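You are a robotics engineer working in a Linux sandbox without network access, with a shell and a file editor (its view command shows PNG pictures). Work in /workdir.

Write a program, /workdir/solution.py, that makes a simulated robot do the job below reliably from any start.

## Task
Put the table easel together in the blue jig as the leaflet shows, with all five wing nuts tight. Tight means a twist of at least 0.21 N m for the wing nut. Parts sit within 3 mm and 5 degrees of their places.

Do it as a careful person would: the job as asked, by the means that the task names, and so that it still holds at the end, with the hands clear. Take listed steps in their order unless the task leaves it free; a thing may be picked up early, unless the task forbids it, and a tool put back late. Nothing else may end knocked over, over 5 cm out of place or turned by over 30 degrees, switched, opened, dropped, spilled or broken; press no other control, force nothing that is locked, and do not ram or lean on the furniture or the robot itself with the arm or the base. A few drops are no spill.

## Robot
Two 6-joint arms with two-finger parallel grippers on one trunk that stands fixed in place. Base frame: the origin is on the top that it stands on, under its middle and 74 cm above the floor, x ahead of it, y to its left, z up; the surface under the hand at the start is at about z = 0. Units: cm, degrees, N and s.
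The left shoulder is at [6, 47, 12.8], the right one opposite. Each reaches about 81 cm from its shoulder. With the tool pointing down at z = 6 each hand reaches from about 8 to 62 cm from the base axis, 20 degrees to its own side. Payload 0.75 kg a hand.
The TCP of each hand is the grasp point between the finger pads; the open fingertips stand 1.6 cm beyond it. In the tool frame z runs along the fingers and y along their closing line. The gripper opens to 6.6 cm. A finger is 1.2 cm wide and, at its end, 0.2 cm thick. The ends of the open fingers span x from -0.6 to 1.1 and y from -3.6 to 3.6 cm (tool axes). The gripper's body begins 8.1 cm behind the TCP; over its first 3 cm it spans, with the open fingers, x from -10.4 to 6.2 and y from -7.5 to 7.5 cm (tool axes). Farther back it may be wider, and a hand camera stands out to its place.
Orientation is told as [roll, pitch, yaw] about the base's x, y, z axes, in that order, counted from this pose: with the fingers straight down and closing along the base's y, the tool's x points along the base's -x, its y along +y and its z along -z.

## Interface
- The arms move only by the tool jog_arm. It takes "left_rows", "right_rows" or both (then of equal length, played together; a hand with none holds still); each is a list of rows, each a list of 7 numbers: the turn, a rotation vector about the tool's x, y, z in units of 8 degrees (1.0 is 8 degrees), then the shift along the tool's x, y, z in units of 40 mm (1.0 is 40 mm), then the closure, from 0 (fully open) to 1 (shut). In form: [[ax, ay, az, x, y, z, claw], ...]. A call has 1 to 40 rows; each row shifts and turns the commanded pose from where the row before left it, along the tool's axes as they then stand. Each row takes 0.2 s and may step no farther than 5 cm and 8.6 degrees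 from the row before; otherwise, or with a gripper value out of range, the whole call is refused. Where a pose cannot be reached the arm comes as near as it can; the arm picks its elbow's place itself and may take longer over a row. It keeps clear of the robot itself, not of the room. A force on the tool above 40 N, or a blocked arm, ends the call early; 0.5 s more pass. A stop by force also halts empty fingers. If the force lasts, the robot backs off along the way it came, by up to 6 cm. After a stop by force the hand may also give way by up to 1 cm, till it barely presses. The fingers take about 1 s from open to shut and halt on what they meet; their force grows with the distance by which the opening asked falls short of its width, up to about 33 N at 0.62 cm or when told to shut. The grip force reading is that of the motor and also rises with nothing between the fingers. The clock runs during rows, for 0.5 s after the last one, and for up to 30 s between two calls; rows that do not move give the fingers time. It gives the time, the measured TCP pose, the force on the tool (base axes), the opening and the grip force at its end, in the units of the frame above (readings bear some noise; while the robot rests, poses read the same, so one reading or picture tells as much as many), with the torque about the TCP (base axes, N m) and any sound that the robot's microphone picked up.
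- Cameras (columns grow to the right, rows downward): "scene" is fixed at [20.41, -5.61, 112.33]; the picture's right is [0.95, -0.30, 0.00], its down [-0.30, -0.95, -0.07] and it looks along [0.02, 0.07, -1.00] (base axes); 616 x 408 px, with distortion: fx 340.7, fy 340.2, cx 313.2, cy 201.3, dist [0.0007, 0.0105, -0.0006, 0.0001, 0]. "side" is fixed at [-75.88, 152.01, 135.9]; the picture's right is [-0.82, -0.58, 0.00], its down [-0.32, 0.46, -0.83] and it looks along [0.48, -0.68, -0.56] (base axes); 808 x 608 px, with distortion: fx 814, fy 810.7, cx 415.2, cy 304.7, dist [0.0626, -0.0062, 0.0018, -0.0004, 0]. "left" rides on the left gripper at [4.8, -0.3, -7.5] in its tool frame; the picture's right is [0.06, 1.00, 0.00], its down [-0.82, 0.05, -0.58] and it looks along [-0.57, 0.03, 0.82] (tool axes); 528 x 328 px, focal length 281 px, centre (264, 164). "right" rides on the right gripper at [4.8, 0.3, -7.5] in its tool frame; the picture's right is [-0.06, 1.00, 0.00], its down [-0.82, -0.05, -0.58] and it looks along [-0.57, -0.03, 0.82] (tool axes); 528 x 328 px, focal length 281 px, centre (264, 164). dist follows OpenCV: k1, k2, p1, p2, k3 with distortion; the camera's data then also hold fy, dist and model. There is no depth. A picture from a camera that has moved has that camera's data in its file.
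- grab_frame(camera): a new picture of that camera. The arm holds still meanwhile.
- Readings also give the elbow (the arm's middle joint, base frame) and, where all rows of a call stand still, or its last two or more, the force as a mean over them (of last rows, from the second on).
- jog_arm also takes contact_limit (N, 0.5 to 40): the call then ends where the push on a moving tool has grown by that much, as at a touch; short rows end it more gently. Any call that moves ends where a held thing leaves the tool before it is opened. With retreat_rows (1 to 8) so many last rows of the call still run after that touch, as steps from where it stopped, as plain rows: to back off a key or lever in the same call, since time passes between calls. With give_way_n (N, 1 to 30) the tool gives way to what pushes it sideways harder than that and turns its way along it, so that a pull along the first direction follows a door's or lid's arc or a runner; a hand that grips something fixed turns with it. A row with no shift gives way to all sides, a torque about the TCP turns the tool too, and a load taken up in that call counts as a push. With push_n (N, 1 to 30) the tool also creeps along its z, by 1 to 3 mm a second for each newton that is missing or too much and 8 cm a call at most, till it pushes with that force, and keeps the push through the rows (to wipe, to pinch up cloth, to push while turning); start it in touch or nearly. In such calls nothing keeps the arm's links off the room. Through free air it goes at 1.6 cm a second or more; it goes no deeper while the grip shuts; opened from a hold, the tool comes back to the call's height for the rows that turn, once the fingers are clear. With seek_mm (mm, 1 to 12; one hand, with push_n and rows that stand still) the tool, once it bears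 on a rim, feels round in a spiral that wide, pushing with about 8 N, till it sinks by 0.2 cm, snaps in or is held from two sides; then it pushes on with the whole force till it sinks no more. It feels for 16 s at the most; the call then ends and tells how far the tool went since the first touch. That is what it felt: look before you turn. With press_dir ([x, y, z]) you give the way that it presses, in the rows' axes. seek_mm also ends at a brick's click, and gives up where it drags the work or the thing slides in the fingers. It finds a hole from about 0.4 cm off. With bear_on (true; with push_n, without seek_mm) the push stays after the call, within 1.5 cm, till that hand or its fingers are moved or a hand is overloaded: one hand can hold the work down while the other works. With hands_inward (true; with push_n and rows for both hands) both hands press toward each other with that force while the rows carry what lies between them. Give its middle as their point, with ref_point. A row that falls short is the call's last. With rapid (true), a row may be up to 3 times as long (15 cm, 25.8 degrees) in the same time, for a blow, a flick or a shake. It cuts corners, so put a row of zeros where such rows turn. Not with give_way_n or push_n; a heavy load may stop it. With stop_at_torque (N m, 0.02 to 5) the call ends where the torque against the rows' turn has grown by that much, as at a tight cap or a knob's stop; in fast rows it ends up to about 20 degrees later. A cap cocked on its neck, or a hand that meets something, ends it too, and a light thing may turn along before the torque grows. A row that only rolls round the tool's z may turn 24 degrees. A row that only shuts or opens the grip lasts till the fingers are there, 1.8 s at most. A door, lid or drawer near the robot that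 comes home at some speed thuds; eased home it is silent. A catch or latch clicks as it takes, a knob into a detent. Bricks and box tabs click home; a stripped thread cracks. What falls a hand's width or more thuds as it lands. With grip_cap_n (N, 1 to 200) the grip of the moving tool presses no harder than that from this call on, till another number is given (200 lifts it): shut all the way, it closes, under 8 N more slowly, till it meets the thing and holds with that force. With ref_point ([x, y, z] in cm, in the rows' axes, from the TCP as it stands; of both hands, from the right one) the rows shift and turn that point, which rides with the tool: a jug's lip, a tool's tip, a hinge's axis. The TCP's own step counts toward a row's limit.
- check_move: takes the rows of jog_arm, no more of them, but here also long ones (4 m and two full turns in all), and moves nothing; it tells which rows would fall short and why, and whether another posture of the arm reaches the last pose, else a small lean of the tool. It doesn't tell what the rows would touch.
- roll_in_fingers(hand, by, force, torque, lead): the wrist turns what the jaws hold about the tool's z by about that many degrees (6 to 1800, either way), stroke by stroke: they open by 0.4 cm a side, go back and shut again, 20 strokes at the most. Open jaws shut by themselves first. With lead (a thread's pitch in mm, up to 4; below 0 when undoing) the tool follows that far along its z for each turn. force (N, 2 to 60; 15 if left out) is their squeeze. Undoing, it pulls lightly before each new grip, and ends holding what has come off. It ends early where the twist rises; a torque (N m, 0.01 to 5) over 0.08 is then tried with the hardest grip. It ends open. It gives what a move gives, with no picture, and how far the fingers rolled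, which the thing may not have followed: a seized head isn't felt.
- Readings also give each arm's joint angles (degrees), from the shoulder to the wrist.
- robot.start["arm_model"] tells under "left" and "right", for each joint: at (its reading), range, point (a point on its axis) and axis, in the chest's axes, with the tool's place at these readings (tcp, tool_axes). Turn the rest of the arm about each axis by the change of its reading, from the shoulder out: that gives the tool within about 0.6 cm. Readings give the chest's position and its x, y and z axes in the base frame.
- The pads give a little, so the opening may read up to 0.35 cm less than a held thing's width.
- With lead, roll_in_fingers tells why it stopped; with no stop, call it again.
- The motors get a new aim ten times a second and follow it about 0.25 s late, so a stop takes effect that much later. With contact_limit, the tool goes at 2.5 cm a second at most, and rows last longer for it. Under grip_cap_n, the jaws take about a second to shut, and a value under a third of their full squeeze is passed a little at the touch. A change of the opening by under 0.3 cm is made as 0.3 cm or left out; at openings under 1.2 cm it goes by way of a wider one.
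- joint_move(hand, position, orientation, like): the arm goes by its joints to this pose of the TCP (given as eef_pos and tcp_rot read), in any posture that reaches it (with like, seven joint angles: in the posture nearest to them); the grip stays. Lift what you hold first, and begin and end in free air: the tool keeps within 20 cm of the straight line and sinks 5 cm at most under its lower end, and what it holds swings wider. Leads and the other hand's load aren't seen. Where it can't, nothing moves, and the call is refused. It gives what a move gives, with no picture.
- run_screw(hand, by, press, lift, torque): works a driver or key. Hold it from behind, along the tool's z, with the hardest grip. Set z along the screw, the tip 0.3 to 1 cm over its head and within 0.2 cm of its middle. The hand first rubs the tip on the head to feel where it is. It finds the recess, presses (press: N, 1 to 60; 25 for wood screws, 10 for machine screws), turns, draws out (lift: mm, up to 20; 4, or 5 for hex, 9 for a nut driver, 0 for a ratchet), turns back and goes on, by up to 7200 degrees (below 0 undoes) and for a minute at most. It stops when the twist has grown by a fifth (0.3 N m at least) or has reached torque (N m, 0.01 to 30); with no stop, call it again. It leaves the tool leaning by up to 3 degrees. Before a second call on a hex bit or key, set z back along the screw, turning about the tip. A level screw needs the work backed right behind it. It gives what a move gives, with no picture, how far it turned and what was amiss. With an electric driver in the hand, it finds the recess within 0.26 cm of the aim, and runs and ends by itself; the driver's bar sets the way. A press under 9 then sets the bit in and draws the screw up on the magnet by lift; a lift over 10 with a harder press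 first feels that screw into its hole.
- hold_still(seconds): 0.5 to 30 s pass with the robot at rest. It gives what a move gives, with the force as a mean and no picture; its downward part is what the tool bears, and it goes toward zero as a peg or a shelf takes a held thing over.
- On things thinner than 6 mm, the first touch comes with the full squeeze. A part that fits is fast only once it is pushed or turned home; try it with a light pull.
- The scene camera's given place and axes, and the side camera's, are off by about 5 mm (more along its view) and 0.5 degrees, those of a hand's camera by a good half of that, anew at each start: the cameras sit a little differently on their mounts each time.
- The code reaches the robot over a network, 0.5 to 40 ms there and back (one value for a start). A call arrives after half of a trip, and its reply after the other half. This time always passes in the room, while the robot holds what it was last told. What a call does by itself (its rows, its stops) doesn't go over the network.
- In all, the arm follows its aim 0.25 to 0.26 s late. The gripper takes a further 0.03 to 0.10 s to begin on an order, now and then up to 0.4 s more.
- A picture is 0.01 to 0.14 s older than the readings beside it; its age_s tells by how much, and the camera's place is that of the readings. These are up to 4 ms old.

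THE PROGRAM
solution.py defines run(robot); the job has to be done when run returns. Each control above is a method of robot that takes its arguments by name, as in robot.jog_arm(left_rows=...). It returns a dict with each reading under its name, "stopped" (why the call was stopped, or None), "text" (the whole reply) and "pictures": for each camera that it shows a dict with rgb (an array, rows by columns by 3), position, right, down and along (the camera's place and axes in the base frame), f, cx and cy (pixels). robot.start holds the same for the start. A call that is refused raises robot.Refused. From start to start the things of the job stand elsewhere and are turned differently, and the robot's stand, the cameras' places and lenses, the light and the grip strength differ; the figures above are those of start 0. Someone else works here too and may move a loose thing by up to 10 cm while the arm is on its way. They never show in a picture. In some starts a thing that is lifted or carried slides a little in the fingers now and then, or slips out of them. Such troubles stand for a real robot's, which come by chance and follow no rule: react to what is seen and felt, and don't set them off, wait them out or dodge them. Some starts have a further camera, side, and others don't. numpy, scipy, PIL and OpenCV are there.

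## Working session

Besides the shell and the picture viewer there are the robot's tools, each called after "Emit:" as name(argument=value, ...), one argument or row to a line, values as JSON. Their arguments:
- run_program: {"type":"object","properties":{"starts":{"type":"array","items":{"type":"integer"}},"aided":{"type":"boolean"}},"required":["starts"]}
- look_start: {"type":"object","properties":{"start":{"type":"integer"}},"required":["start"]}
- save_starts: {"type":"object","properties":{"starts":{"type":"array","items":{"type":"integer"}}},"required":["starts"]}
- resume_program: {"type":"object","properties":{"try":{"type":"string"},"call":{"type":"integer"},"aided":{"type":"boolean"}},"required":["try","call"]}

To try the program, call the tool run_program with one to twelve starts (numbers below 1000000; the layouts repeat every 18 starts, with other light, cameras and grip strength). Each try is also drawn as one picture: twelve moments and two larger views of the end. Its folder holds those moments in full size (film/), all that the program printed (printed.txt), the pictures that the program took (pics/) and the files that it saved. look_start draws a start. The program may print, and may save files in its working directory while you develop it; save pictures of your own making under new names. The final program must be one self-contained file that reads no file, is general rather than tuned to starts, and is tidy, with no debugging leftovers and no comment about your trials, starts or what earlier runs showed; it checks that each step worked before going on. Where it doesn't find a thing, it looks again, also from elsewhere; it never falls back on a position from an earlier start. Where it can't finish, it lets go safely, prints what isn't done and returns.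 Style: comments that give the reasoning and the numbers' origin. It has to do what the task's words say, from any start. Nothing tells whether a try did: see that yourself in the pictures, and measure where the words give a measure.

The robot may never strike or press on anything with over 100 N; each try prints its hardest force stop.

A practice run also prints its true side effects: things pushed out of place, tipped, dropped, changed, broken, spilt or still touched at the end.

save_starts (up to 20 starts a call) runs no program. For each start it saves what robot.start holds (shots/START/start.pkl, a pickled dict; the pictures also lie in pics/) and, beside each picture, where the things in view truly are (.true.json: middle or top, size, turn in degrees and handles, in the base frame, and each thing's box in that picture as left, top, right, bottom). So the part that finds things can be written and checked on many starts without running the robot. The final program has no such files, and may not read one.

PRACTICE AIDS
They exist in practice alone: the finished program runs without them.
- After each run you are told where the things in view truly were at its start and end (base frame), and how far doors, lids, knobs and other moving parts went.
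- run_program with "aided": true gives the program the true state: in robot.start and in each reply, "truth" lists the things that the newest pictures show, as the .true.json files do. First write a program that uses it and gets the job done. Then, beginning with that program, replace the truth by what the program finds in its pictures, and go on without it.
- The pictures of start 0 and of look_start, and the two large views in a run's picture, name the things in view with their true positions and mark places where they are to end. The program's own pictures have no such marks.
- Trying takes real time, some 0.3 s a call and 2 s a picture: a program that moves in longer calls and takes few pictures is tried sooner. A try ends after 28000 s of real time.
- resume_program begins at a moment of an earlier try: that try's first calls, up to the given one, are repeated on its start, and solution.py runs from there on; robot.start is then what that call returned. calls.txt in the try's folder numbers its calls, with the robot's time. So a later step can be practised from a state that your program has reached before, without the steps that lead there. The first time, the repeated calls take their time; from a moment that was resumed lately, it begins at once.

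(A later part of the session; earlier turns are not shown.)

```bash
cd /workdir && cat src/60_handle.py
```

```text
# ------------------------------------------------------------------ ways to hold things

WIDTH = {"ledge": 2.0, "head rail": 2.2, "leg": 2.0, "mast": 2.2, "prop": 1.8, "washer": 2 * WASHER_RADIUS, "nut": 2 * NUT_BODY}
CARRY = 8.8      # a carried part's underside stays this high: above the tallest stud with its nut
AROUND = np.arange(12) * 30 * DEG

# Pairs of points between which a small part can be pinched, with their costs. A nut goes best by its body or its wing
# tips, else by one wing, or from a wing's top to the body's foot; a finger between both wings would get wedged there.
NUT_PINCHES = [(0, (0, -NUT_BODY, 0.4), (0, NUT_BODY, 0.4)), (0, (-WING_TIP[0], 0, WING_TIP[1]), (WING_TIP[0], 0, WING_TIP[1]))]
NUT_PINCHES += [(cost, np.multiply(a, (s, 1, 1)), np.multiply(b, (s, 1, 1))) for s in (1, -1) for cost, a, b in (
    (2, (1.15, -0.12, 1.3), (1.15, 0.12, 1.3)), (2, (1.48, 0, 1.75), (-NUT_BODY, 0, 0)), (4, (1.2, 0, 1.75), (0.3, 0, 0)))]
WASHER_PINCHES = [(0, point, point * (-1, -1, 1)) for point in np.array(disc(0, 0.1, WASHER_RADIUS, 8)[:4])]


@dataclass(eq=False)
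class Hold:
    """One way to hold a part. G is the tool's pose in the part's frame; the lower the cost, the safer the hold."""
    G: np.ndarray
    width: float
    cost: float
    firm: bool = True            # whether the pads square the part up, so that its pose in the hand is known
    arm: Arm = None
    opening: float = OPEN        # of the fingers on their way down
    goal: np.ndarray = None      # the part's pose at the end of the move
    measured: bool = False       # whether a picture has shown the part in the fingers

    def plus(self, cost, **changes):
        return replace(self, cost=self.cost + cost, **changes)


def cheapest(holds):
    return min(holds, key=lambda hold: hold.cost, default=None)


def pinch(point, yaw, lean):
    """The tool pose with the pads over a point and their lowest corners at its height, the camera looking toward yaw.

    A negative lean (degrees, about the closing line) lowers the camera's side of the hand."""
    R = hanging(yaw) @ turn(Y * lean * DEG)
    T = pose(point - R @ (TIP_X - 0.48 * np.clip(lean / 40, -1, 1), 0, TIP), R)
    return raised(T, point[2] - app(T, FINGERTIP)[:, 2].min())


def holds_across(kind, places, yaws, leans):
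    """Holds across a rail or slat; the first place and an upright hand are best."""
    height = 1.9 if kind == "ledge" else 0.25      # clear of the jig's guides, or of what a slat lies on
    return [Hold(pinch(np.array([x, 0, height]), yaw, lean), WIDTH[kind], 0.1 * abs(x - places[0]) + (lean / 40) ** 2)
            for x in places for yaw in yaws for lean in leans]


def seating_holds(kind):
    """The holds in which a part can be put into its seat while the camera sees both."""
    if kind in ("ledge", "head rail"):
        # The first place puts a peg almost under the camera, where it shows the rail's place lengthwise best.
        places = np.array([1.5, 0, -1.5] if kind == "ledge" else [-2.5, -1, 1])
        return [hold for yaw, s in ((0, 1), (np.pi, -1)) for hold in holds_across(kind, s * places, (yaw,), (0, -10, 10, -20, 20, -30))]
    if kind in LONG_PARTS:
        places = (-10, -12, -8, -14) if kind == "prop" else (LEG_HOLE if kind == "leg" else MAST_HOLE) + np.array([2.5, 1.5, 4])
        return holds_across(kind, places, (0,), (0, -10, 10, -20))
    if kind == "washer":
        # On its stand the fingers can go down past it on both sides; elsewhere they go down to the ground.
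        return [Hold(pinch(Z * height, yaw, lean), WIDTH[kind], cost + (lean / 20) ** 2) for lean in (0, -8, 8, -15, 15)
                for height, yaws, cost in ((-0.3, (0, np.pi), 0), (0, AROUND, 1.5)) for yaw in yaws]
    # A nut is held by its body, with the wrist's axis through its wings, so that rolling the wrist turns it.
    holds = []
    for yaw in (0, np.pi):
        for lean in (0, -4, 4, -7, 7, -10, 10, -13, 13):
            T = pinch(np.zeros(3), yaw, lean)
            holds.append(Hold(moved(T, -app(T, (0.1, 0, TIP - 1)) * (1, 1, 0)), WIDTH[kind], (lean / 8) ** 2 + 3 * (abs(lean) > 10)))
    return holds


def shifting_holds(part, ground):
    """Any holds that will do for laying a part somewhere else as it is."""
    if part.kind in LONG_PARTS and tilt(part.T) < 45:
        return holds_across(part.kind, part.shape.middle[0] + np.array([0, -3, 3, -6, 6, -9]), (0, np.pi), (0, -15, 15, -30))
    if part.kind in LONG_PARTS:
        # A rail on its side is taken by its top and bottom faces, beside its middle peg.
        body = part.shape.solids[0]
        flat = pose(body.middle, turn(X * -90 * DEG * np.sign(part.T[2, 1])))
        return [Hold(flat @ pinch(np.array([x, 0, z]), yaw, lean), 2 * body.middle[2], 0.1 * abs(x) + z + 1 + (lean / 40) ** 2)
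                for x in (-2.2, 2.2, -4, 4) for z in (-0.7, -0.3, 0.1, 0.4) for yaw in (0, np.pi) for lean in (0, -15, 15)]
    holds, rises = [], (0, 0.3, 0.6, BOARD)      # beside a board, one finger may have to stay above it
    for cost, *ends in NUT_PINCHES if part.kind == "nut" else WASHER_PINCHES:
        a, b = app(part.T, ends)
        width = norm((b - a)[:2])
        # The pads are 1 cm wide, so they may be turned until each end lies 0.3 cm off their middle.
        for half, skew, rise, lean in product((-1, 1), (0, -1, 1), rises, (0, -15, 15, 22, -30, 30)):
            if abs(b[2] - a[2]) < 0.45 * width and (rise == 0 or ground + rise < min(a[2], b[2]) + 0.1):
                yaw = heading(b - a) + half * np.pi / 2 + skew * min(0.6 / width, 25 * DEG)
                T = pinch(np.r_[(a + b)[:2] / 2, ground + rise], yaw, lean)
                holds.append(Hold(inv(part.T) @ T, width, cost + abs(skew) + 2 * rise + (lean / 30) ** 2, False))
    # The last resort, close to an arm's foot or a wall, is to catch any end of it; that at least turns it.
    for yaw, off in product(np.arange(36) * 10 * DEG, (0, 0.4, 0.8, 1.2)):
        along, line = turn(Z * yaw)[:, :2].T
        spread = (part.corners - part.middle) @ line
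        for rise, lean in product(rises[::3], (12, 22, 32, -20, -40)):
            point = part.middle + line * (spread.max() + spread.min()) / 2 + along * off * np.sign(lean)
            wedged = abs(line @ part.T[:3, 2]) > 0.8 and abs((point - part.middle) @ part.T[:3, 0]) < 0.7
            if not wedged and ground + rise < part.corners[:, 2].max() - 0.25:
                T = pinch(np.r_[point[:2], ground + rise], yaw, lean)
                holds.append(Hold(inv(part.T) @ T, np.ptp(spread), 7 + 3 * off + 2 * rise, False))
    return holds


def righting_holds(part, ground, leans=(0, 15, 25, 30, 35, -15, -30, -40, -46, -52)):
    """Holds along the x axis of a part that lies on its side, about which the hand can then swing it upright.

    The gripper's body lets the hand lean by 35 degrees to one side and by 55 to the other."""
    if part.kind != "nut":
        foot = Z * (part.shape.solids[0].corners[:, 2].max() + 0.22)
        return [Hold(pinch(foot, yaw, lean), 0.5, (lean / 60) ** 2, False)
                for yaw in (np.pi / 2, -np.pi / 2) for lean in (30, 40, 45, -40, -48, -55)]
    point, yaw = np.r_[app(part.T, Z * WING_TIP[1])[:2], ground], heading(np.cross(part.T[:3, 0], Z))
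    return [Hold(inv(part.T) @ pinch(point, yaw + swing, lean), 2 * WING_TIP[0], (lean / 40) ** 2, False)
            for swing in (0, np.pi) for lean in leans]


# ------------------------------------------------------------------ moving things

class Hands(Bench):
    def __init__(self, robot):
        super().__init__(robot)
        self.part = self.hold = None      # what is being worked on, and how it is held
        self.taken_at = None              # the tool's pose when it last closed on a part
        self.mishaps = []                 # such poses that did not work out

    # -------------------------------------------------------------- planning

    def with_arms(self, holds):
        return [replace(hold, arm=arm) for hold in holds for arm in self.arms]

    def strain(self, hold, places, lift=3):
        """How awkward the hold is with the part at each of a stack of places, and up to lift above them."""
        poses = places @ hold.G
        strain = hold.arm.strain(poses, hold.width + 1.2)
        k = np.flatnonzero(strain < np.inf)
        strain[k[hold.arm.strain(raised(poses[k], lift), hold.width + 1.2, 2) == np.inf]] = np.inf
        return strain

    def takes(self, part, holds):
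        """The best of the holds for taking the part where it lies, each with an opening that its neighbours allow."""
        found, relief = [], Relief(self.world(part))
        for hold in sorted(holds, key=lambda hold: hold.cost):
            T = part.T @ hold.G
            if found and hold.cost > found[0].cost + 3:
                break
            if norm(T[:2, 3] - SHOULDER[hold.arm.side][:2]) > 75 or relief.headroom(app(T, both_fingers(LOWER_BLADE, hold.width))) < -0.12:
                continue
            for play, margin, cost in ((1.8, 0.4, 0), (1.2, 0.4, 0.3), (1.2, 0.2, 0.8), (0.8, 0.2, 1.3), (0.8, 0, 2.5)):
                if relief.headroom(app(T, both_fingers(LOWER_BLADE, hold.width + play)), margin) > -0.12:
                    cost += self.strain(hold, part.T[None])[0]
                    cost += sum(norm(gap(T, other) * (1, 1, 1, 8, 8, 8)) < 1.5 for other in self.mishaps)
                    found += [hold.plus(cost, opening=hold.width + play)] * int(cost < np.inf)
                    break
        return sorted(found, key=lambda hold: hold.cost)[:12]

    def delivers(self, holds, goals, costs, lift=3):
        """Those of the holds that can bring the part to one of the goals, each with its best goal."""
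        totals = [costs + self.strain(hold, goals, lift) for hold in holds]
        return [hold.plus(total.min(), goal=goals[total.argmin()]) for hold, total in zip(holds, totals) if total.min() < np.inf]

    def berths(self, part, relief):
        """Level poses (cost, pose) of a long part's middle where it is borne on both sides and has nothing in its way."""
        low, high = part.shape.corners.min(0) - part.shape.middle, part.shape.corners.max(0) - part.shape.middle
        own = np.array(box(np.arange(low[0] - 1.5, high[0] + 1.5, 0.4), np.linspace(low[1] - 1.5, high[1] + 1.5, 9), (0,)))
        spread = np.minimum(0.25 * (high - low), 3)[:2]
        places = [(0, 0), (-19, 0), (-21, 0)] + [(x, s * y) for x in (0, 6, -6) for y in (25, 30, 35, 40) for s in (1, -1)]
        for x, y in places:
            for yaw in (90, -90) if y == 0 else (0, 90, 180, -90):
                T = self.jig.T @ level(x, y, 0, yaw * DEG)
                heights = relief.under(app(T, own))
                bearing = own[heights > heights.max() - 0.15, :2]
                if (bearing.min(0) < -spread).all() and (bearing.max(0) > spread).all() and self.room.on_table(app(T, own)).all():
                    yield norm(T[:3, 3] - part.middle) / 40, raised(T, heights.max())

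    def clearings(self, part, relief, arms):
        """Level poses (cost, pose) for a small part on flat ground in reach of all the arms.

        The best have room for it to tumble and for a leaning hand, and lie at an easy reach."""
        points = Plan((8, -50), (55, 50), 2).at(0).reshape(-1, 3)
        points[:, 2] = relief.under(points)
        reach = np.max([norm(points[:, :2] - SHOULDER[arm.side][:2]) for arm in arms], 0)
        drops, bumps = ([abs(relief.under(points, s * r) - points[:, 2]) > 0.1 for r in radii]
                        for s, radii in ((-1, (1.8, 3)), (1, (2.4, 4, 6))))
        walled = 1 - self.room.open_at(points[:, None] + np.array(disc(0, 6, 13))).mean(1)
        way = norm(points - part.middle)
        cost = drops[1] + 1.0 * bumps[1] + 0.5 * bumps[2] + 4 * walled + ((reach - 34) / 20) ** 2 + way / 40
        cost[drops[0] | bumps[0] | (relief.under(points, 4) > points[:, 2] + 2.6) | ~self.room.on_table(points + 3 * X) | (way < 3)] = np.inf
        return [(cost[k], level(*points[k], yaw)) for k in np.argsort(cost)[:50] for yaw in AROUND if cost[k] < np.inf]

    def best_shift(self, part, holds, stances, onward=()):
        """The cheapest hold, with its goal, for laying a part down elsewhere in one of the stances (cost, turn).

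        If there are onward holds, the part must then lie so that one of those can take it."""
        relief, found = Relief(self.world(part)), []
        stances = [(cost, pose(-R @ part.shape.middle * (1, 1, 0) - Z * (part.shape.corners @ R.T)[:, 2].min(), R))
                   for cost, R in stances]
        for arm in self.arms:
            own = self.takes(part, [replace(hold, arm=arm) for hold in holds])
            spots = own and list(self.berths(part, relief) if part.kind in LONG_PARTS else
                                 self.clearings(part, relief, [arm, min(onward, key=lambda hold: (hold.cost, hold.arm is not arm)).arm] if onward else [arm]))
            if spots:
                costs, goals = map(np.array, zip(*((a + b, spot @ stance) for a, spot in spots for b, stance in stances)))
                if onward:
                    costs += np.min([hold.cost + self.strain(hold, goals) for hold in onward], 0)
                found += self.delivers(own, goals, costs)
        return cheapest(found)

    def plan_shift(self, part, onward):
        """How to bring a part nearer to being taken to its seat: stand it up, hand it over or lay it in the open."""
        ground = min(part.corners[:, 2].min(), Relief(self.world(part)).under(part.middle, 0.4))
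        if tilt(part.T) < 25:
            holds = shifting_holds(part, ground) + (seating_holds(part.kind) if part.kind == "nut" else [])
            return self.best_shift(part, holds, [(0, np.eye(3))], onward) or self.best_shift(part, holds, [(0, np.eye(3))])
        # Let go at up to 50 degrees, a nut rights itself; the ledge at up to 28.
        rests = (0, 15, 25, 32, 39) if part.kind == "nut" else (0, 10, 18)
        stances = [((rest / 25) ** 2, turn(X * rest * DEG * np.sign(part.T[2, 1]))) for rest in rests]
        hold = self.best_shift(part, righting_holds(part, ground), stances) if abs(part.T[2, 0]) < 0.25 else None
        if hold and hold.cost < 4:
            return hold
        # Laid in the open first, it is easier to stand up.
        holds = shifting_holds(part, ground)
        as_it_is = [(0, turn(Z * -heading(part.T[:3, 0])) @ part.T[:3, :3] if part.kind == "nut" else
                     turn(X * 90 * DEG * np.sign(part.T[2, 1])))]
        easy = self.with_arms([replace(hold, cost=0) for hold in righting_holds(part, ground, (30, -46))])
        rough = self.best_shift(part, holds, as_it_is, easy) or self.best_shift(part, holds, as_it_is)
        return hold if hold and not (rough and rough.cost + 3 < hold.cost) else rough

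    # -------------------------------------------------------------- doing

    def pick(self, part, hold):
        arm, small = self.use(hold.arm), part.kind not in LONG_PARTS
        self.taken_at = part.T @ hold.G
        arm.gape = hold.opening
        arm.travel(raised(self.taken_at, 4.5), CARRY + 3)
        if not self.refit(arm.see(), part):
            self.forget(part)
            raise Trouble(f"the {part.kind} is no longer where it was")
        T = part.T @ hold.G
        # Small parts lie so low that the fingers go down until they touch the ground.
        grounded = small and Relief(self.world(part)).headroom(app(T, both_fingers(FINGERTIP, hold.opening))) < 0.15
        short = arm.sink(raised(T, -0.35 * grounded), 0.5 + 0.2 * grounded, 0.12 if small else 0.2) - 0.35 * grounded
        if short > 0.55:
            raise Trouble(f"the fingers met something {short:.1f} cm too high beside the {part.kind}")
        arm.grip(0, arm.pressed)
        note("gripped", part, short=short, opening=arm.opening, miss=arm.miss(T), pressed=arm.pressed, F=arm.force[2])
        # The pads give by up to 0.35 cm.
        if not (hold.width - 0.45 < arm.opening < hold.width + 0.2 if hold.firm else arm.opening > 0.06):
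            raise Trouble(f"the fingers did not close on the {part.kind}")
        # The pads turn the part square to themselves and take it to the middle; the rest stays as it was.
        slip = gap(inv(T) @ raised(arm.T, -short * grounded), np.eye(4))
        hold.G = hold.G @ moved(np.eye(4), slip * (1, 0, 1, 0, 1, 0))
        self.forget(part)
        self.hold, self.taken_at = hold, arm.T
        arm.withdraw(3)

    def carry(self, goal):
        """Bring the held part to goal, low over everything else."""
        arm, there = self.hold.arm, goal @ self.hold.G
        load = app(inv(self.hold.G), self.part.shape.corners)
        height = CARRY + max(T[2, 3] - app(T, load)[:, 2].min() for T in (arm.T, there))
        arm.travel(there, height, load, 2.5)

    def let_go(self, lift=3):
        hold, self.hold = self.hold, None
        self.part.T = hold.arm.T @ inv(hold.G)
        hold.arm.grip(max(hold.arm.opening + 1.3, hold.opening * (not hold.firm)))
        hold.arm.withdraw(lift)

    def lay(self, goal):
        """Put the held part down at goal. One that is to right itself is let go just short of the ground."""
        arm, part = self.hold.arm, self.part
        self.carry(raised(goal, 2))
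        beyond = 0.2 if self.hold.firm else -0.05
        short = arm.sink(raised(goal, -beyond) @ self.hold.G, 0.2, 0.3)
        note("laid", part, short=short - beyond, pressed=arm.pressed, opening=arm.opening, F=arm.force[2])
        self.let_go()
        part.T = raised(part.T, beyond - short)
        if tilt(goal) < 45 and abs(goal[2, 0]) < 0.01:
            part.T = level(*part.T[:2, 3], part.corners[:, 2].min(), heading(part.T[:3, 0]))
        self.loose.append(part)

    def fetch(self, kind, goals):
        """Take a part of this kind in a hold that can bring it to one of the goals, after shifting it if need be."""
        onward = self.delivers(self.with_arms(seating_holds(kind)), np.array(goals), 0, 2.5 if kind == "nut" else 4)
        if not onward:
            raise Trouble(f"no hand reaches the {kind}'s seat")
        self.part = self.locate(kind, [T[:3, 3] for T in self.mishaps])
        for _ in range(6):
            part = self.part
            direct = cheapest(self.takes(part, onward)) if tilt(part.T) < 25 else None
            shift = None if direct and direct.cost < max(4, cheapest(onward).cost + 2.5) else self.plan_shift(part, onward)
            hold = direct if direct and not (shift and shift.cost < direct.cost) else shift
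            if not hold:
                self.taken_at = part.T
                raise Trouble(f"no hand can take the {kind} as it lies")
            note("plan" if hold is direct else "shift", part, arm=hold.arm.side, cost=hold.cost, at=hold.G[:3, 3], lean=180 - tilt(part.T @ hold.G), then=180 - tilt(hold.goal @ hold.G), rest=tilt(hold.goal), to=app(hold.goal, part.shape.middle), w=hold.width, open=hold.opening)
            self.pick(part, hold)
            if hold is direct:
                return
            self.lay(hold.goal)
            self.last_seen[kind] = part.T[:3, 3]
            self.part = self.examine(part) if kind == "nut" else self.locate_washer() if kind == "washer" else part
            if not self.part:
                raise Trouble("the nut has rolled away")
        raise Trouble(f"the {kind} does not come to lie as it should")

    def feel_hold(self, view):
        """Measure how the part sits between the fingers. The pads fix it across; it may have slid or tipped along them."""
        hold, part = self.hold, self.part
        spin = 5 if part.kind == "nut" else 0.7
        tips = 2 if part.kind in LONG_PARTS else 4
        scores = []
        for wide in (1, 3):
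            part.T = view.tool @ inv(hold.G)
            radii = (12, 8, 6, 4, 3, 2) if part.kind in LONG_PARTS else (8, 6, 4, 3, 2, 2)
            fit = Fit([(view, part)], self.world(), (0.3 * wide, 0.05, 0.15 * wide, 0.7, tips * wide, spin),
                      (24, 18) * (wide > 1) + radii, view.tool[:3, :3])
            note("held", part, view, fit, marks=fit.marks, G=gap(inv(view.tool) @ part.T, inv(hold.G)))
            scores.append(fit.score)
            if fit.score > 0.4 + 0.025 * wide:
                hold.G, hold.measured = inv(part.T) @ view.tool, True
                return
        # Over a ground of its own colour a part shows too few edges to be measured; the last measure then stands.
        part.T = view.tool @ inv(hold.G)
        if max(scores) < 0.3 and not hold.measured:
            raise Trouble(f"the {part.kind} does not sit in the fingers as it should")

    def sighted(self, T, view):
        """Where a view shows a pose T that is given in the jig's frame."""
        step = self.sight_jig(view, [self.part])
        if step is None:
            raise Trouble("the jig is no longer where it was")
        return step @ self.jig.T @ T

    def aimed(self, seat):
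        """The tool pose that puts the held part in its seat (a pose in the jig's frame), by a new picture of both."""
        view = self.hold.arm.see()
        self.feel_hold(view)
        return self.sighted(seat, view) @ self.hold.G

    def set_down(self, seat, depth):
        """Lower the held part into its seat; depth is how far it sinks once it meets its studs or guides."""
        arm, kind = self.hold.arm, self.part.kind
        rail, nut = kind in ("ledge", "head rail"), kind == "nut"
        self.carry(raised(self.jig.T @ seat, depth + 2.6))
        # The pictures are least sure along the pads, so later tries feel to either side by what the bevels take in.
        for k, side in enumerate((0, 1, -1, 2, -2, 0)):
            arm.sink(raised(self.aimed(seat), depth + 1), 0, 0.3)
            T = self.aimed(seat)
            T = moved(T, unit(T[:3, 0] * (1, 1, 0)) * side * (0.22 if rail else 0 if nut else 0.09))
            if not arm.reaches(T, arm.opening, 1):
                break
            short = arm.sink(raised(T, -0.2), depth + 0.2, 0.09 if kind in LONG_PARTS else 0.07, 7 if rail else 4) - 0.2
            note("lowered", self.part, short=short, miss=arm.miss(T), force=arm.force, pressed=arm.pressed)
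            # A nut sinks too little for its height to tell, so a picture must show it on the stud's axis.
            aside = norm(arm.miss(self.aimed(seat))[:2]) if nut else 0
            if nut: note("aside", aside=aside, tr=tr("wing nut", self.part.middle))
            # A rail with one end on a guide is only 0.35 cm too high in its middle.
            if short < (0.22 + 0.03 * k if rail else max(0.45, depth - 1)) and aside < 0.15:
                return
            arm.withdraw(depth + 3.2 - short)
        raise Trouble(f"the {kind} does not go into its seat")

    def put_back(self):
        """Lay what is still in the fingers back where it was taken or, failing that, on what is under it."""
        for back in (True, False):
            if not self.hold:
                return
            arm, part = self.hold.arm, self.part
            part.T = arm.T @ inv(self.hold.G)
            try:
                arm.grip(0)
                if arm.opening < 0.06:
                    return
                arm.withdraw(2)
                self.lay(self.taken_at @ inv(self.hold.G) if back else raised(part.T, -self.room.relief.headroom(part.corners)))
            except Trouble as trouble:
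                print(f"Trouble with putting the {part.kind} back: {trouble}.")

    def recover(self):
        """After a mishap: put back what is still held, free the hands, and look at the place afresh."""
        if self.taken_at is not None:
            self.mishaps.append(self.taken_at)
        self.put_back()
        place = (self.part or self.jig).middle
        if self.part:
            self.last_seen[self.part.kind] = place
        self.free_hands()
        self.review(*self.round_view(place))

    def free_hands(self):
        self.part = self.hold = self.taken_at = None
        for arm in self.busy:
            arm.grip(min(OPEN, max(arm.gape, arm.opening + 1.2)))
            arm.withdraw(3)
```

```bash
cd /workdir && cat src/20_shapes.py
```

```text
# ------------------------------------------------------------------ shapes
# Every thing is a set of convex solids, each of one material. Sizes were
# measured by fitting these models to hand-camera pictures from many sides.

TABLE, WOOD, BLUE, GREY, BLACK, BRASS, STEEL, HOLE = range(8)
COLOURS = [(105, 115, 92), (205, 160, 105), (75, 100, 130), (95, 85, 85),
           (40, 38, 38), (150, 105, 30), (140, 140, 140), (45, 30, 20)]


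class Solid:
    """A convex solid: its faces as planes, and points along its edges.

    An edge point is a row of place, tangent, the two faces' normals, and a
    flag for the shallow edges of round things, which show only in outline."""

    def __init__(self, corners, material, step=0.35, shallow=25):
        corners = np.array(corners, float)
        hull = ConvexHull(corners)
        self.material = material
        self.corners = corners[hull.vertices]
        self.middle = self.corners.mean(0)
        self.radius = norm(self.corners - self.middle).max()
        self.planes = hull.equations[np.unique(np.round(hull.equations, 4) + 0.0, axis=0, return_index=True)[1]]
        edges = []
        for face, (ends, neighbours) in enumerate(zip(hull.simplices, hull.neighbors)):
            for k, other in enumerate(neighbours):
                n1, n2 = hull.equations[face, :3], hull.equations[other, :3]
                if other > face and n1 @ n2 < 0.9999:
                    a, b = corners[ends[k - 1]], corners[ends[k - 2]]
                    n = max(1, round(norm(b - a) / step))
                    edges += [[*(a + (b - a) * (i + 0.5) / n), *unit(b - a), *n1, *n2, n1 @ n2 > np.cos(shallow * DEG)]
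                              for i in range(n)]
        self.edges = np.array(edges, float)

    def depth_along(self, eye, rays):
        """Where each ray from the eye enters the solid; infinite for those that miss."""
        slope = rays @ self.planes[:, :3].T
        t = -(self.planes[:, :3] @ eye + self.planes[:, 3]) / np.where(slope == 0, 1e-9, slope)
        enter, leave = np.where(slope < 0, t, 0).max(1), np.where(slope >= 0, t, np.inf).min(1)
        return np.where(leave - enter > 0.03, enter, np.inf)

    def distance(self, points):
        """How far outside the solid the points lie (a little short of it off edges); negative inside."""
        return (points @ self.planes[:, :3].T + self.planes[:, 3]).max(-1)


class Shape:
    """Solids, and round holes given as (x, z of the mouth, radius, +1 or -1 as it faces up or down)."""

    def __init__(self, solids, holes=()):
        self.solids = solids
        a = np.arange(12) * 30 * DEG
        c, s, o = np.cos(a), np.sin(a), np.zeros(12)
        rims = [np.stack([x + r * c, r * s, z + o, -s, c, o, o, o, up + o, o, o, up + o, o], 1)
                for x, z, r, up in holes]
        self.edges = np.vstack([solid.edges for solid in solids] + rims)
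        self.owner = np.concatenate([np.full(len(solid.edges), k) for k, solid in enumerate(solids)]
                                    + [np.full(12, -1)] * len(rims))
        self.material = np.array([solid.material for solid in solids] + [HOLE])[self.owner]
        self.corners = np.vstack([solid.corners for solid in solids])
        self.middle = (self.corners.min(0) + self.corners.max(0)) / 2
        self.radius = norm(self.corners - self.middle).max()


def box(xs, ys, zs):
    return [(x, y, z) for x in xs for y in ys for z in zs]


def disc(x, z, r, n=16):
    return [(x + r * np.cos(a), r * np.sin(a), z) for a in np.arange(n) * 2 * np.pi / n]


def peg(x, foot, length, r, material=STEEL):
    top = foot + length
    return Solid(disc(x, foot, r) + disc(x, top - 0.1, r) + disc(x, top, r - 0.1), material)


def bar(half_length, half_width, height, bevel=0.2):
    """A rail's wood, with its rounded long edges."""
    xs = -half_length, half_length
    return Solid(box(xs, (-half_width, half_width), (bevel, height - bevel))
                 + box(xs, (bevel - half_width, half_width - bevel), (0, height)), WOOD, shallow=50)


def through(x, thickness, r):
    return [(x, thickness, r, 1), (x, 0, r, -1)]


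# The jig's x runs from the ledge's seat to the head rail's; the origin is
# under the middle of its plate.
PLATE, RISER = 1.6, 3.8              # heights of the two seats
LEDGE_X, HEAD_X = -9.0, 9.0
LEDGE_HEIGHT, RAIL_HEIGHT = 3.4, 1.2
LEDGE_STUD, HEAD_STUD = 9.2, 6.0     # the outer studs' distance from the middle
STUD, LONG_STUD, DOWEL = 1.9, 2.5, 1.0
SLAT, LEAF = 1.1, 0.3                # thickness of legs and mast, and of the prop's brass leaf
BOARD, STAND = 1.1, (9, -6, 1.9)      # the boards' thickness; the top of the washer's stand on the rail board
OPEN = 6.6


def jig_shape():
    def guide(xs, ys, z):
        xs, ys = sorted(xs), sorted(ys)
        return Solid(box(xs, ys, (z, z + 0.7))
                     + box((xs[0] + 0.2, xs[1] - 0.2), (ys[0] + 0.2, ys[1] - 0.2), (z + 0.9,)), WOOD)

    solids = [Solid(box((-15, 15), (-13.5, 13.5), (0.15, PLATE)), BLUE, 0.6),
              Solid(box((HEAD_X - 2.4, HEAD_X + 2.4), (-9.5, 9.5), (PLATE, RISER)), WOOD)]
    for x, z, half_width, half_length in ((HEAD_X, RISER, 1.14, 8.1), (LEDGE_X, PLATE, 1.04, 11.08)):
        for s in (1, -1):
            cheek = s * (half_length - 3.55), s * (half_length - 0.55)
            solids += [guide((x + t * half_width, x + t * (half_width + 1.12)), cheek, z) for t in (1, -1)]
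            solids.append(guide((x - 1.2, x + 1.2), (s * half_length, s * (half_length + 1.12)), z))
    return Shape(solids)


NUT_BODY, WING_TIP = 0.68, (1.6, 1.22)      # the body's height and radius; a wing's outermost point
WASHER, WASHER_RADIUS = 0.3, 0.9


def nut_shape():
    wing = [(0.43, 0.79), (0.72, 0.15), (1.45, 0.7), WING_TIP, (1.48, 1.75), (0.93, 1.76)]
    solids = [Solid(disc(0, 0, NUT_BODY, 20) + disc(0, NUT_BODY, NUT_BODY, 20), BRASS, 0.2)]
    solids += [Solid([(s * x, y, z) for x, z in wing for y in (-0.12, 0.12)], BRASS, 0.2) for s in (1, -1)]
    return Shape(solids, through(0, NUT_BODY, 0.23))


# One finger in the tool frame, its y counted from the pad: a tapering blade and a round knuckle.
TIP, TIP_X = 1.67, 0.33              # a fingertip's edge lies this far along the tool's z; its middle, along x
FINGERTIP = box((TIP_X - 0.48, TIP_X + 0.48), (0.01, 0.25), (TIP,))
MID_BLADE = box((-1.95, 1.79), (0.51, 2.44), (-3.27,))
BLADE = FINGERTIP + box((2.04,), (0.6, 3.0), (-4.5,)) + box((-2.95, 1.0), (0.78, 3.6), (-6,))
KNUCKLE = [(x, y, z) for y in (0.65, 2.6) for x, z in
           ((1.9, -3.9), (2.4, -4.3), (2.6, -4.8), (2.6, -5.4), (2.3, -5.8), (1.5, -6.6), (1.0, -4.3), (0, -7))]


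def lower_blade():
    """Points all over the lowest 5 cm of a finger, for checking what it would touch."""
    tip, root = np.array(FINGERTIP), np.array(MID_BLADE)
    rings = np.concatenate([tip + share * (root - tip) for share in (0, 0.1, 0.2, 0.35, 0.5, 0.75, 1)])
    rings = rings.reshape(-1, 2, 2, 3)
    return np.vstack([rings[:, 0] + share * (rings[:, 1] - rings[:, 0]) for share in np.linspace(0, 1, 5)]).reshape(-1, 3)


LOWER_BLADE = lower_blade()


def both_fingers(points, opening):
    points = np.array(points) + Y * opening / 2
    return np.vstack([points, points * (1, -1, 1)])


def finger_shape(opening):
    return Shape([Solid(corners, BLACK, 5) for piece in (BLADE, KNUCKLE) for corners in np.split(both_fingers(piece, opening), 2)])


def blade_outline():
    """The straight part of the open fingers' outline, which shows where the camera sits on the hand."""
    solids = [Solid(corners, BLACK, 0.15) for corners in np.split(both_fingers(FINGERTIP + MID_BLADE, OPEN), 2)]
    for solid in solids:
        solid.edges = solid.edges[solid.edges[:, 2] > -2.2]
        solid.edges[:, 12] = 1
    return Shape(solids)


# Rails run along their own x, studs up. Slats have their origin under the
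# hole that goes on the head rail, and reach along -x to the ledge.
LEG_HOLE, MAST_HOLE = -18.28, -18.0
SHAPES = {
    "jig": jig_shape(),
    "head rail": Shape([bar(8, 1.1, RAIL_HEIGHT), peg(0, RAIL_HEIGHT, LONG_STUD, 0.25)]
                       + [peg(x, RAIL_HEIGHT, STUD, 0.25) for x in (-HEAD_STUD, HEAD_STUD)]),
    "ledge": Shape([bar(11, 1, LEDGE_HEIGHT), peg(0, LEDGE_HEIGHT, DOWEL, 0.28, WOOD)]
                   + [peg(x, LEDGE_HEIGHT, STUD, 0.25) for x in (-LEDGE_STUD, LEDGE_STUD)]),
    "leg": Shape([Solid(box((-22.92, 2.2), (-1, 1), (0, SLAT)), WOOD), Solid(box((-23.88, -22.92), (-1, 1), (0, SLAT)), BLACK)],
                 through(0, SLAT, 0.31) + through(LEG_HOLE, SLAT, 0.31)),
    "mast": Shape([Solid(box((-19.3, 5.3), (-1.1, 1.1), (0, SLAT)), WOOD),
                   Solid(box((5.3, 5.9), (-1.1, 1.1), (0, SLAT)) + box((6.9,), (-0.12, 0.12), (0.2, 1)), BRASS)],
                  through(0, SLAT, 0.31) + through(MAST_HOLE, SLAT, 0.31)),
    "prop": Shape([Solid(box((-22.2, -3.2), (-0.9, 0.9), (0, 0.9)), WOOD),
                   Solid(box((-23.15, -22.2), (-0.9, 0.9), (0, 0.9)), BLACK),
                   Solid(box((-3.1, 1), (-1, 1), (0, LEAF)), BRASS)], through(0, LEAF, 0.31)),
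    "washer": Shape([Solid(disc(0, 0, WASHER_RADIUS, 24) + disc(0, WASHER, WASHER_RADIUS, 24), STEEL, 0.2)],
                    through(0, WASHER, 0.3)),
    "nut": nut_shape(),
    "lump": Shape([Solid(disc(0, 0, 1.5) + disc(0, 1.6, 1.5), BRASS)]),      # what may be a nut, seen from afar
    "rail board": Shape([Solid(box((-14, 14), (-11.5, 11.5), (0, BOARD)), GREY, 0.6)]
                        + [Solid(box((7.5, 10.5), (y - 0.15, y + 0.15), (BOARD, STAND[2])), WOOD) for y in (-6.45, -5.55)]),
    "leg board": Shape([Solid(box((-15.5, 15.5), (-11.5, 11.5), (0, BOARD)), GREY, 0.6)]),
}


class Thing:
    def __init__(self, kind, T, shape=None):
        self.kind, self.T, self.shape = kind, T, shape or SHAPES[kind]

    @property
    def middle(self):
        return app(self.T, self.shape.middle)

    @property
    def corners(self):
        return app(self.T, self.shape.corners)

    def distance(self, points):
        own = app(inv(self.T), points)
        return np.min([solid.distance(own) for solid in self.shape.solids], 0)


class Relief:
    """The height of whatever lies on each spot of the table."""
    LOW, CELL, CELLS = np.array([-15, -75]), 0.2, np.array([500, 750])

    def __init__(self, things):
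        self.maps = {0: np.zeros(self.CELLS, np.float32)}
        solids = [app(thing.T, solid.corners) for thing in things for solid in thing.shape.solids]
        for corners in sorted(solids, key=lambda corners: corners[:, 2].max()):
            cells = (corners[:, :2] - self.LOW)[:, ::-1] / self.CELL * 8
            cv2.fillConvexPoly(self.maps[0], cv2.convexHull(cells.astype(np.int32)), corners[:, 2].max(), shift=3)

    def under(self, points, reach=0):
        """The greatest height within reach of each point; with a negative reach, the least."""
        if reach not in self.maps:
            around = cv2.getStructuringElement(cv2.MORPH_ELLIPSE, (2 * round(abs(reach) / self.CELL) + 1,) * 2)
            self.maps[reach] = (cv2.dilate if reach > 0 else cv2.erode)(self.maps[0], around)
        cells = np.clip(np.round((points[..., :2] - self.LOW) / self.CELL), 0, self.CELLS - 1).astype(int)
        return self.maps[reach][cells[..., 0], cells[..., 1]]

    def headroom(self, points, reach=0):
        """How far the points could sink before one of them touches."""
        return (points[..., 2] - self.under(points, reach)).min(-1)
```

```bash
cd /workdir && cat src/50_look.py
```

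```text
# ------------------------------------------------------------------ keeping track of things

LONG_PARTS = {"ledge": 1, "head rail": 1, "leg": 2, "mast": 1, "prop": 1}


class Bench:
    """Both arms, and what is known of the things around them."""

    def __init__(self, robot):
        self.jig, self.built, self.loose, self.boards = None, [], [], []
        self.room = Room(self.world)
        self.right, self.left = self.arms = [Arm(robot, side, self.room) for side in ("right", "left")]
        self.busy = set(self.arms)
        self.last_seen = {}

    def world(self, but=None):
        return [thing for thing in [self.jig] + self.built + self.loose + self.boards if thing and thing is not but]

    def forget(self, thing):
        self.loose = [other for other in self.loose if other is not thing]

    def use(self, arm):
        """Send the other arm out of the way, to a place over its own side of the table."""
        for other in self.busy - {arm}:
            s = np.sign(SHOULDER[other.side][1])
            other.travel(pose((30, s * 36, 24), hanging(-s * 20 * DEG)), 20)
        self.busy = {arm} - {None}
        return arm

    def onlooker(self, point):
        """The arm on a point's side of the table, ready to look; near the middle, the one that is at work."""
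        arm = max(self.arms, key=lambda arm: point[1] * np.sign(SHOULDER[arm.side][1]) + 12 * (arm in self.busy))
        self.use(arm).gape = OPEN
        return arm

    # -------------------------------------------------------------- the jig

    def calibrate(self, arm):
        """Look at the jig from six sides, to find the errors of this arm's joints and camera. The right arm comes first."""
        self.use(arm).grip(OPEN)
        known, s = arm is self.left, np.sign(SHOULDER[arm.side][1])
        arm.offsets, arm.shift = np.zeros(6), np.zeros(3)
        middle = np.array([30, -4, PLATE])
        views = [arm.glance(middle, 36, arm.bearing(middle) + next(arm.whims), row=130)]
        arm.calibrate_mount(views)
        seen = find_jig(views[0])
        fit = Fit([(views[0], seen)], [], (2, 2, 2, 4, 4, 4), (20, 16, 12, 10, 8, 6, 4, 3, 2, 2))
        if fit.score < 0.4:
            raise Trouble(f"the {arm.side} camera does not find the jig")
        sightings = [arm.sighting(views[0], seen, fit)]
        if not known:
            self.jig = Thing("jig", seen.T)
        arm.calibrate_joints(sightings, self.jig, known)
        for x, y, distance, swing, pitch, roll in ((7, 5, 21, -55, 0, 0), (6, -2, 24, 10, -20, 0), (-7, -4, 23, -25, 0, 20),
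                                                   (-7, 6, 20, 60, 0, 0), (0, 6, 24, 140, 15, -15)):
            if not known:
                self.room.jig = self.jig.T[:2, 3]
            point = app(self.jig.T, (x, s * y, 2))
            views.append(arm.glance(point, distance, arm.bearing(point) - s * swing * DEG, pitch, roll))
            seen = Thing("jig", self.jig.T)
            fit = Fit([(views[-1], seen)], [], (1, 1, 1, 2, 2, 2), (14, 10, 8, 6, 4, 3, 2, 2))
            if fit.score > 0.5:
                sightings.append(arm.sighting(views[-1], seen, fit))
                arm.calibrate_joints(sightings, self.jig, known)
        arm.calibrate_mount(views)
        misfit = arm.calibrate_joints(sightings, self.jig, known)
        note("calibrated", n=len(sightings), misfit=misfit, jig=self.jig.T[:2, 3])
        # The misfit is in standard deviations.
        if len(sightings) < 4 or misfit > 2.5:
            raise Trouble(f"the {arm.side} camera's views of the jig do not agree")

    def sight_jig(self, view, others=(), anywhere=False):
        """The rigid step that takes the jig, with all that is built in it, to where this view shows it; None if it does not.

        The step is mostly this posture's share of the calibration error. One too
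        large for that means that the jig has slid, and its place is updated."""
        group, rated = [self.jig] + self.built, []
        near, far = ((0.15, 0.15, 0.1, 0.1, 0.1, 0.3), (8, 6, 4, 3, 2, 2)), ((1, 1, 0.1, 0.1, 0.1, 3), (24, 20, 14, 10, 6, 4, 3, 2))
        # A wider search finds false matches more easily, so it has to fit clearly better.
        for handicap, (doubt, radii) in ((0, near), (0.1, far), (0.25, far))[:2 + anywhere]:
            start = find_jig(view).T @ inv(self.jig.T) if handicap > 0.1 else np.eye(4)
            seen = [Thing(thing.kind, start @ thing.T) for thing in group]
            fit = Fit([(view, thing) for thing in seen], seen + self.loose + self.boards + list(others), doubt, radii)
            rated.append((fit.score * min(1, fit.count / (20 + 300 * handicap)) - handicap, fit.count, seen[0].T))
            if rated[-1][0] > 0.55:
                break
        rating, count, T = max(rated, key=lambda entry: entry[0])
        if rating < 0.55 and not anywhere: note("jig", None, view, r=np.array([r[0] for r in rated]), n=count, moved=gap(T, self.jig.T))
        if rating < 0.3:
            return None
        flat = level(*T[:2, 3], 0, heading(T[:3, 0]))
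        if count > 100 and rating > 0.4 and norm(app(flat, self.jig.shape.corners) - self.jig.corners).max() > 0.5:
            slide = flat @ inv(self.jig.T)
            note("JIG SLID", None, view, r=rating, n=count, by=gap(flat, self.jig.T))
            for thing in group:
                thing.T = slide @ thing.T
        return T @ inv(self.jig.T)

    def align(self, views, others=(), anywhere=False):
        """Correct the views' poses by the jig where they show it."""
        for view in views:
            step = self.sight_jig(view, others, anywhere)
            view.T = view.T if step is None else inv(step) @ view.T

    # -------------------------------------------------------------- from afar

    def overview(self, arm, points, yaws):
        """Far pictures of these points, and the plan of the table round them."""
        self.use(arm).gape = OPEN
        views = [arm.glance((*point, 2), 38, yaw, 12, row=60) for point, yaw in zip(points, yaws)]
        if arm.cast is None:
            # Most of what an overview shows is grey board and grey-green table.
            arm.cast = np.median([np.median(view.tones[view.open, 1]) for view in views])
            for view in views:
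                view.cast = arm.cast
        return views, Plan(np.min(points, 0) - 23, np.max(points, 0) + 23, 0.25, self.room)

    def side_view(self, arm):
        s = np.sign(SHOULDER[arm.side][1])
        points = [self.room.jig + (1 + 6 * (-1) ** k, s * (24.5 + 7 * k)) for k in range(4)]
        return self.overview(arm, points, [-s * 90 * DEG] * 4)

    def round_view(self, point):
        arm = self.onlooker(point)
        views, plan = self.overview(arm, [point[:2]] * 3, arm.bearing(point) + np.array([-60, 0, 60]) * DEG + next(arm.whims))
        if norm(point - self.jig.middle) < 22:
            self.align(views, anywhere=True)
        return views, plan

    def survey(self, arm, board, kinds):
        """Find a board and the parts that lie on an arm's side."""
        views, plan = self.side_view(arm)
        if all(thing.kind != board for thing in self.boards):
            self.boards += filter(None, [find_board(board, plan, views, self.world())])
        self.review(views, plan, kinds)

    def lacking(self, kinds):
        return [kind for kind in kinds if sum(thing.kind == kind for thing in self.built + self.loose) < LONG_PARTS[kind]]

    def review(self, views, plan, kinds=LONG_PARTS):
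        """Bring the map up to date: drop what is no longer where it was, and take in what is new."""
        for part in [thing for thing in self.loose if plan.covers(thing.middle) and thing.kind != "washer"]:
            seen = Thing(part.kind, part.T)
            rating = rate_long(seen, views, self.world(part)) if part.kind in LONG_PARTS else 0
            if part.kind in LONG_PARTS: note("still?", part, rating=rating, moved=norm(seen.corners - part.corners).max())
            if rating < 0.4 or norm(seen.corners - part.corners).max() > 1.2:
                self.forget(part)
        tried = []
        while self.lacking(kinds) and len(tried) < 8:
            places = [(share, place) for share, place in find_oblongs(self.lacking(kinds), plan, views, self.world())
                      if share > 0.3 and all(norm(place[:2, 3] - other[:2, 3]) > 1.5 for other in tried)]
            if not places:
                break
            tried.append(places[0][1])
            note("oblong", None, views[len(tried) % len(views)], share=float(places[0][0]), p=tried[-1][:3, 3], yaw=heading(tried[-1][:3, 0]) / DEG)
            self.identify(tried[-1], self.lacking(kinds))
        self.add_lumps(plan, views)

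    def add_lumps(self, plan, views):
        """Warm patches that are neither a known thing nor a rim of one count as lumps."""
        known = [thing for thing in self.built + self.loose if thing.kind in ("nut", "lump")]
        lumps = [lump for lump in find_lumps(plan, views, self.world())
                 if all(norm(lump.middle[:2] - other.middle[:2]) > 2.1 for other in known)]
        if lumps: note("lumps", at=" ".join("%.0f,%.0f,%.0f" % tuple(lump.T[:3, 3]) for lump in lumps))
        self.loose += lumps

    # -------------------------------------------------------------- from near

    def close_views(self, point, distance, yaw, spread, pitch, row):
        """Two pictures of a point, from either side of yaw; none if the camera cannot get there."""
        arm = self.onlooker(point)
        yaw = arm.bearing(point) if yaw is None else min(
            yaw + np.arange(-2, 3) * np.pi, key=lambda either: abs(either - arm.bearing(point)))
        try:
            views = [arm.glance(point, distance, yaw + s * spread * DEG, pitch, row=row, floor=10) for s in (-1, 1)]
        except Unreachable:
            return []
        for board in self.boards:
            seen = Thing(board.kind, board.T)
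            fit = Fit([(view, seen) for view in views], self.world(board), (0.4, 0.4, 0.01, 0.02, 0.02, 1), (10, 8, 6, 4, 3, 2))
            if fit.count > 30 and fit.score > 0.4:
                board.T = seen.T
        return views

    def identify(self, place, kinds):
        """Find out which long part lies on an oblong and which way round, with its length across the pictures."""
        views = self.close_views(place[:3, 3], 24, heading(place[:3, 1]), 25, 5, 90)
        rated = []
        for slack in (1, 10):
            rated += [(rate_long(part, views, self.world(), slack) - slack / 100, part)
                      for kind in kinds for part in long_guesses(kind, place, self.room.relief) if views]
            rating, part = max(rated, key=lambda entry: entry[0], default=(0, None))
            if rating > 0.7:
                break
        if rating > 0.55:
            self.loose.append(part)
        if views: note("is", part, views[0], p=part.middle, tilt=tilt(part.T), all=" ".join("%s%.2f" % (t.kind[:3], r) for r, t in sorted(rated, key=lambda e: -e[0])[:4]), second=dump(views[1]))

    def examine(self, thing):
        """The wing nut that lies at or near a thing's place, which it replaces in the map; or None."""
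        self.forget(thing)
        views = self.close_views(thing.middle, 17, None, 50, -8, 130)
        if not views:
            return None
        plan = Plan(thing.middle[:2] - 7, thing.middle[:2] + 7, 0.25, self.room)
        self.loose = [other for other in self.loose if other.kind != "lump" or norm(other.middle - thing.middle) > 5]
        nut = find_nut(thing.middle, views, self.world())
        self.loose += filter(None, [nut])
        self.add_lumps(plan, views)
        dump(views[1])
        return nut

    def locate_washer(self):
        """Look on its stand or where it last was, then ever farther from there."""
        for washer in [thing for thing in self.loose if thing.kind == "washer"]:
            self.forget(washer)
        board = next((thing for thing in self.boards if thing.kind == "rail board"), self.jig)
        first = self.last_seen.get("washer", app(board.T, STAND))
        grid = first * (1, 1, 0) + np.array(box(np.arange(-4, 5) * 11, np.arange(-7, 8) * 11, (0,)))
        for point in sorted(grid[self.room.on_table(grid)], key=lambda point: norm(point - first))[:30]:
            point[2] = self.room.relief.under(point, 0.6)
            views = self.close_views(point, 20, None, 40, 0, 100)
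            found = [find_washer(view, point, 7, self.world()) for view in views]
            if found: note("washer?", found[0][1], views[0], scores=np.array([f[0] for f in found]), a=found[0][1].middle, b=found[1][1].middle, second=dump(views[1]))
            if found and min(score for score, _ in found) > 0.45 and norm(found[0][1].middle - found[1][1].middle) < 0.8:
                washer = Thing("washer", level(*(found[0][1].T + found[1][1].T)[:3, 3] / 2, heading(board.T[:3, 0])))
                self.loose.append(washer)
                off = (washer.middle - app(board.T, STAND)) * (1, 1, 0)
                if norm(off) < 1.5 and "washer" not in self.last_seen:
                    # Untouched, it marks its stand's place better than the board's far edges do.
                    board.T, washer.T[2, 3] = moved(board.T, off), STAND[2]
                return washer
        raise Trouble("the washer is nowhere to be seen")

    def locate(self, kind, avoid):
        """A loose part of this kind, the nearest to the jig first but last those at places to avoid."""
        if kind == "washer":
            return self.locate_washer()

        def remoteness(thing):
            # A lump on the jig is most often a rim of what is built there.
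            doubtful = thing.kind == "lump" and thing.T[2, 3] > PLATE - 0.1
            return norm(thing.middle - self.jig.middle) + 150 * doubtful + 100 * sum(norm(thing.middle - place) < 2 for place in avoid)

        front = app(self.jig.T, (-14, 0, 0))
        for search in (None, lambda: self.side_view(self.right), lambda: self.round_view(self.jig.middle),
                       lambda: self.round_view(front), lambda: self.side_view(self.left)):
            if search:
                self.review(*search())
            for _ in range(5):
                parts = [thing for thing in self.loose if thing.kind == kind or (thing.kind, kind) == ("lump", "nut")]
                part = min(parts, key=remoteness, default=None)
                if part is None or (search is None and part.kind == "lump" and part.T[2, 3] > PLATE - 0.1):
                    break
                part = self.examine(part) if kind == "nut" else part
                if part:
                    return part
        raise Trouble(f"no {kind} is to be seen")

    def refit(self, view, part):
        """Correct a loose part's place by a picture from just above it. Gives whether it is there."""
        world, before = self.world(part), part.middle
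        if part.kind == "washer":
            score, seen = find_washer(view, part.T[:3, 3], 0.6, world)
            part.T = moved(part.T, (seen.middle - before) * (1, 1, 0))
            note("hover", part, view, score=score, moved=part.middle - before)
            return score > 0.4
        if part.kind == "nut":
            # Its wings are so thin that their edges are told apart only once the silhouette is in place.
            window = Window(view, before, world)
            area, shift = window.match(part.shape, part.T[:3, :3])
            part.T = moved(part.T, view.point(view.pixel(before + shift @ window.axes), before[2]) - before)
            fit = Fit([(view, part)], world, (0.1, 0.1, 0.01, 0.1, 0.1, 4), (5, 4, 3, 2, 2))
            note("hover", part, view, fit, area=area, moved=part.middle - before)
            return area > 1 and fit.score > 0.3
        fit = Fit([(view, part)], world, (0.5, 0.5, 0.08, 0.4, 0.4, 2), (20, 14, 10, 6, 4, 3, 2, 2))
        note("hover", part, view, fit, marks=fit.marks, moved=part.middle - before)
        return fit.score > 0.45
```

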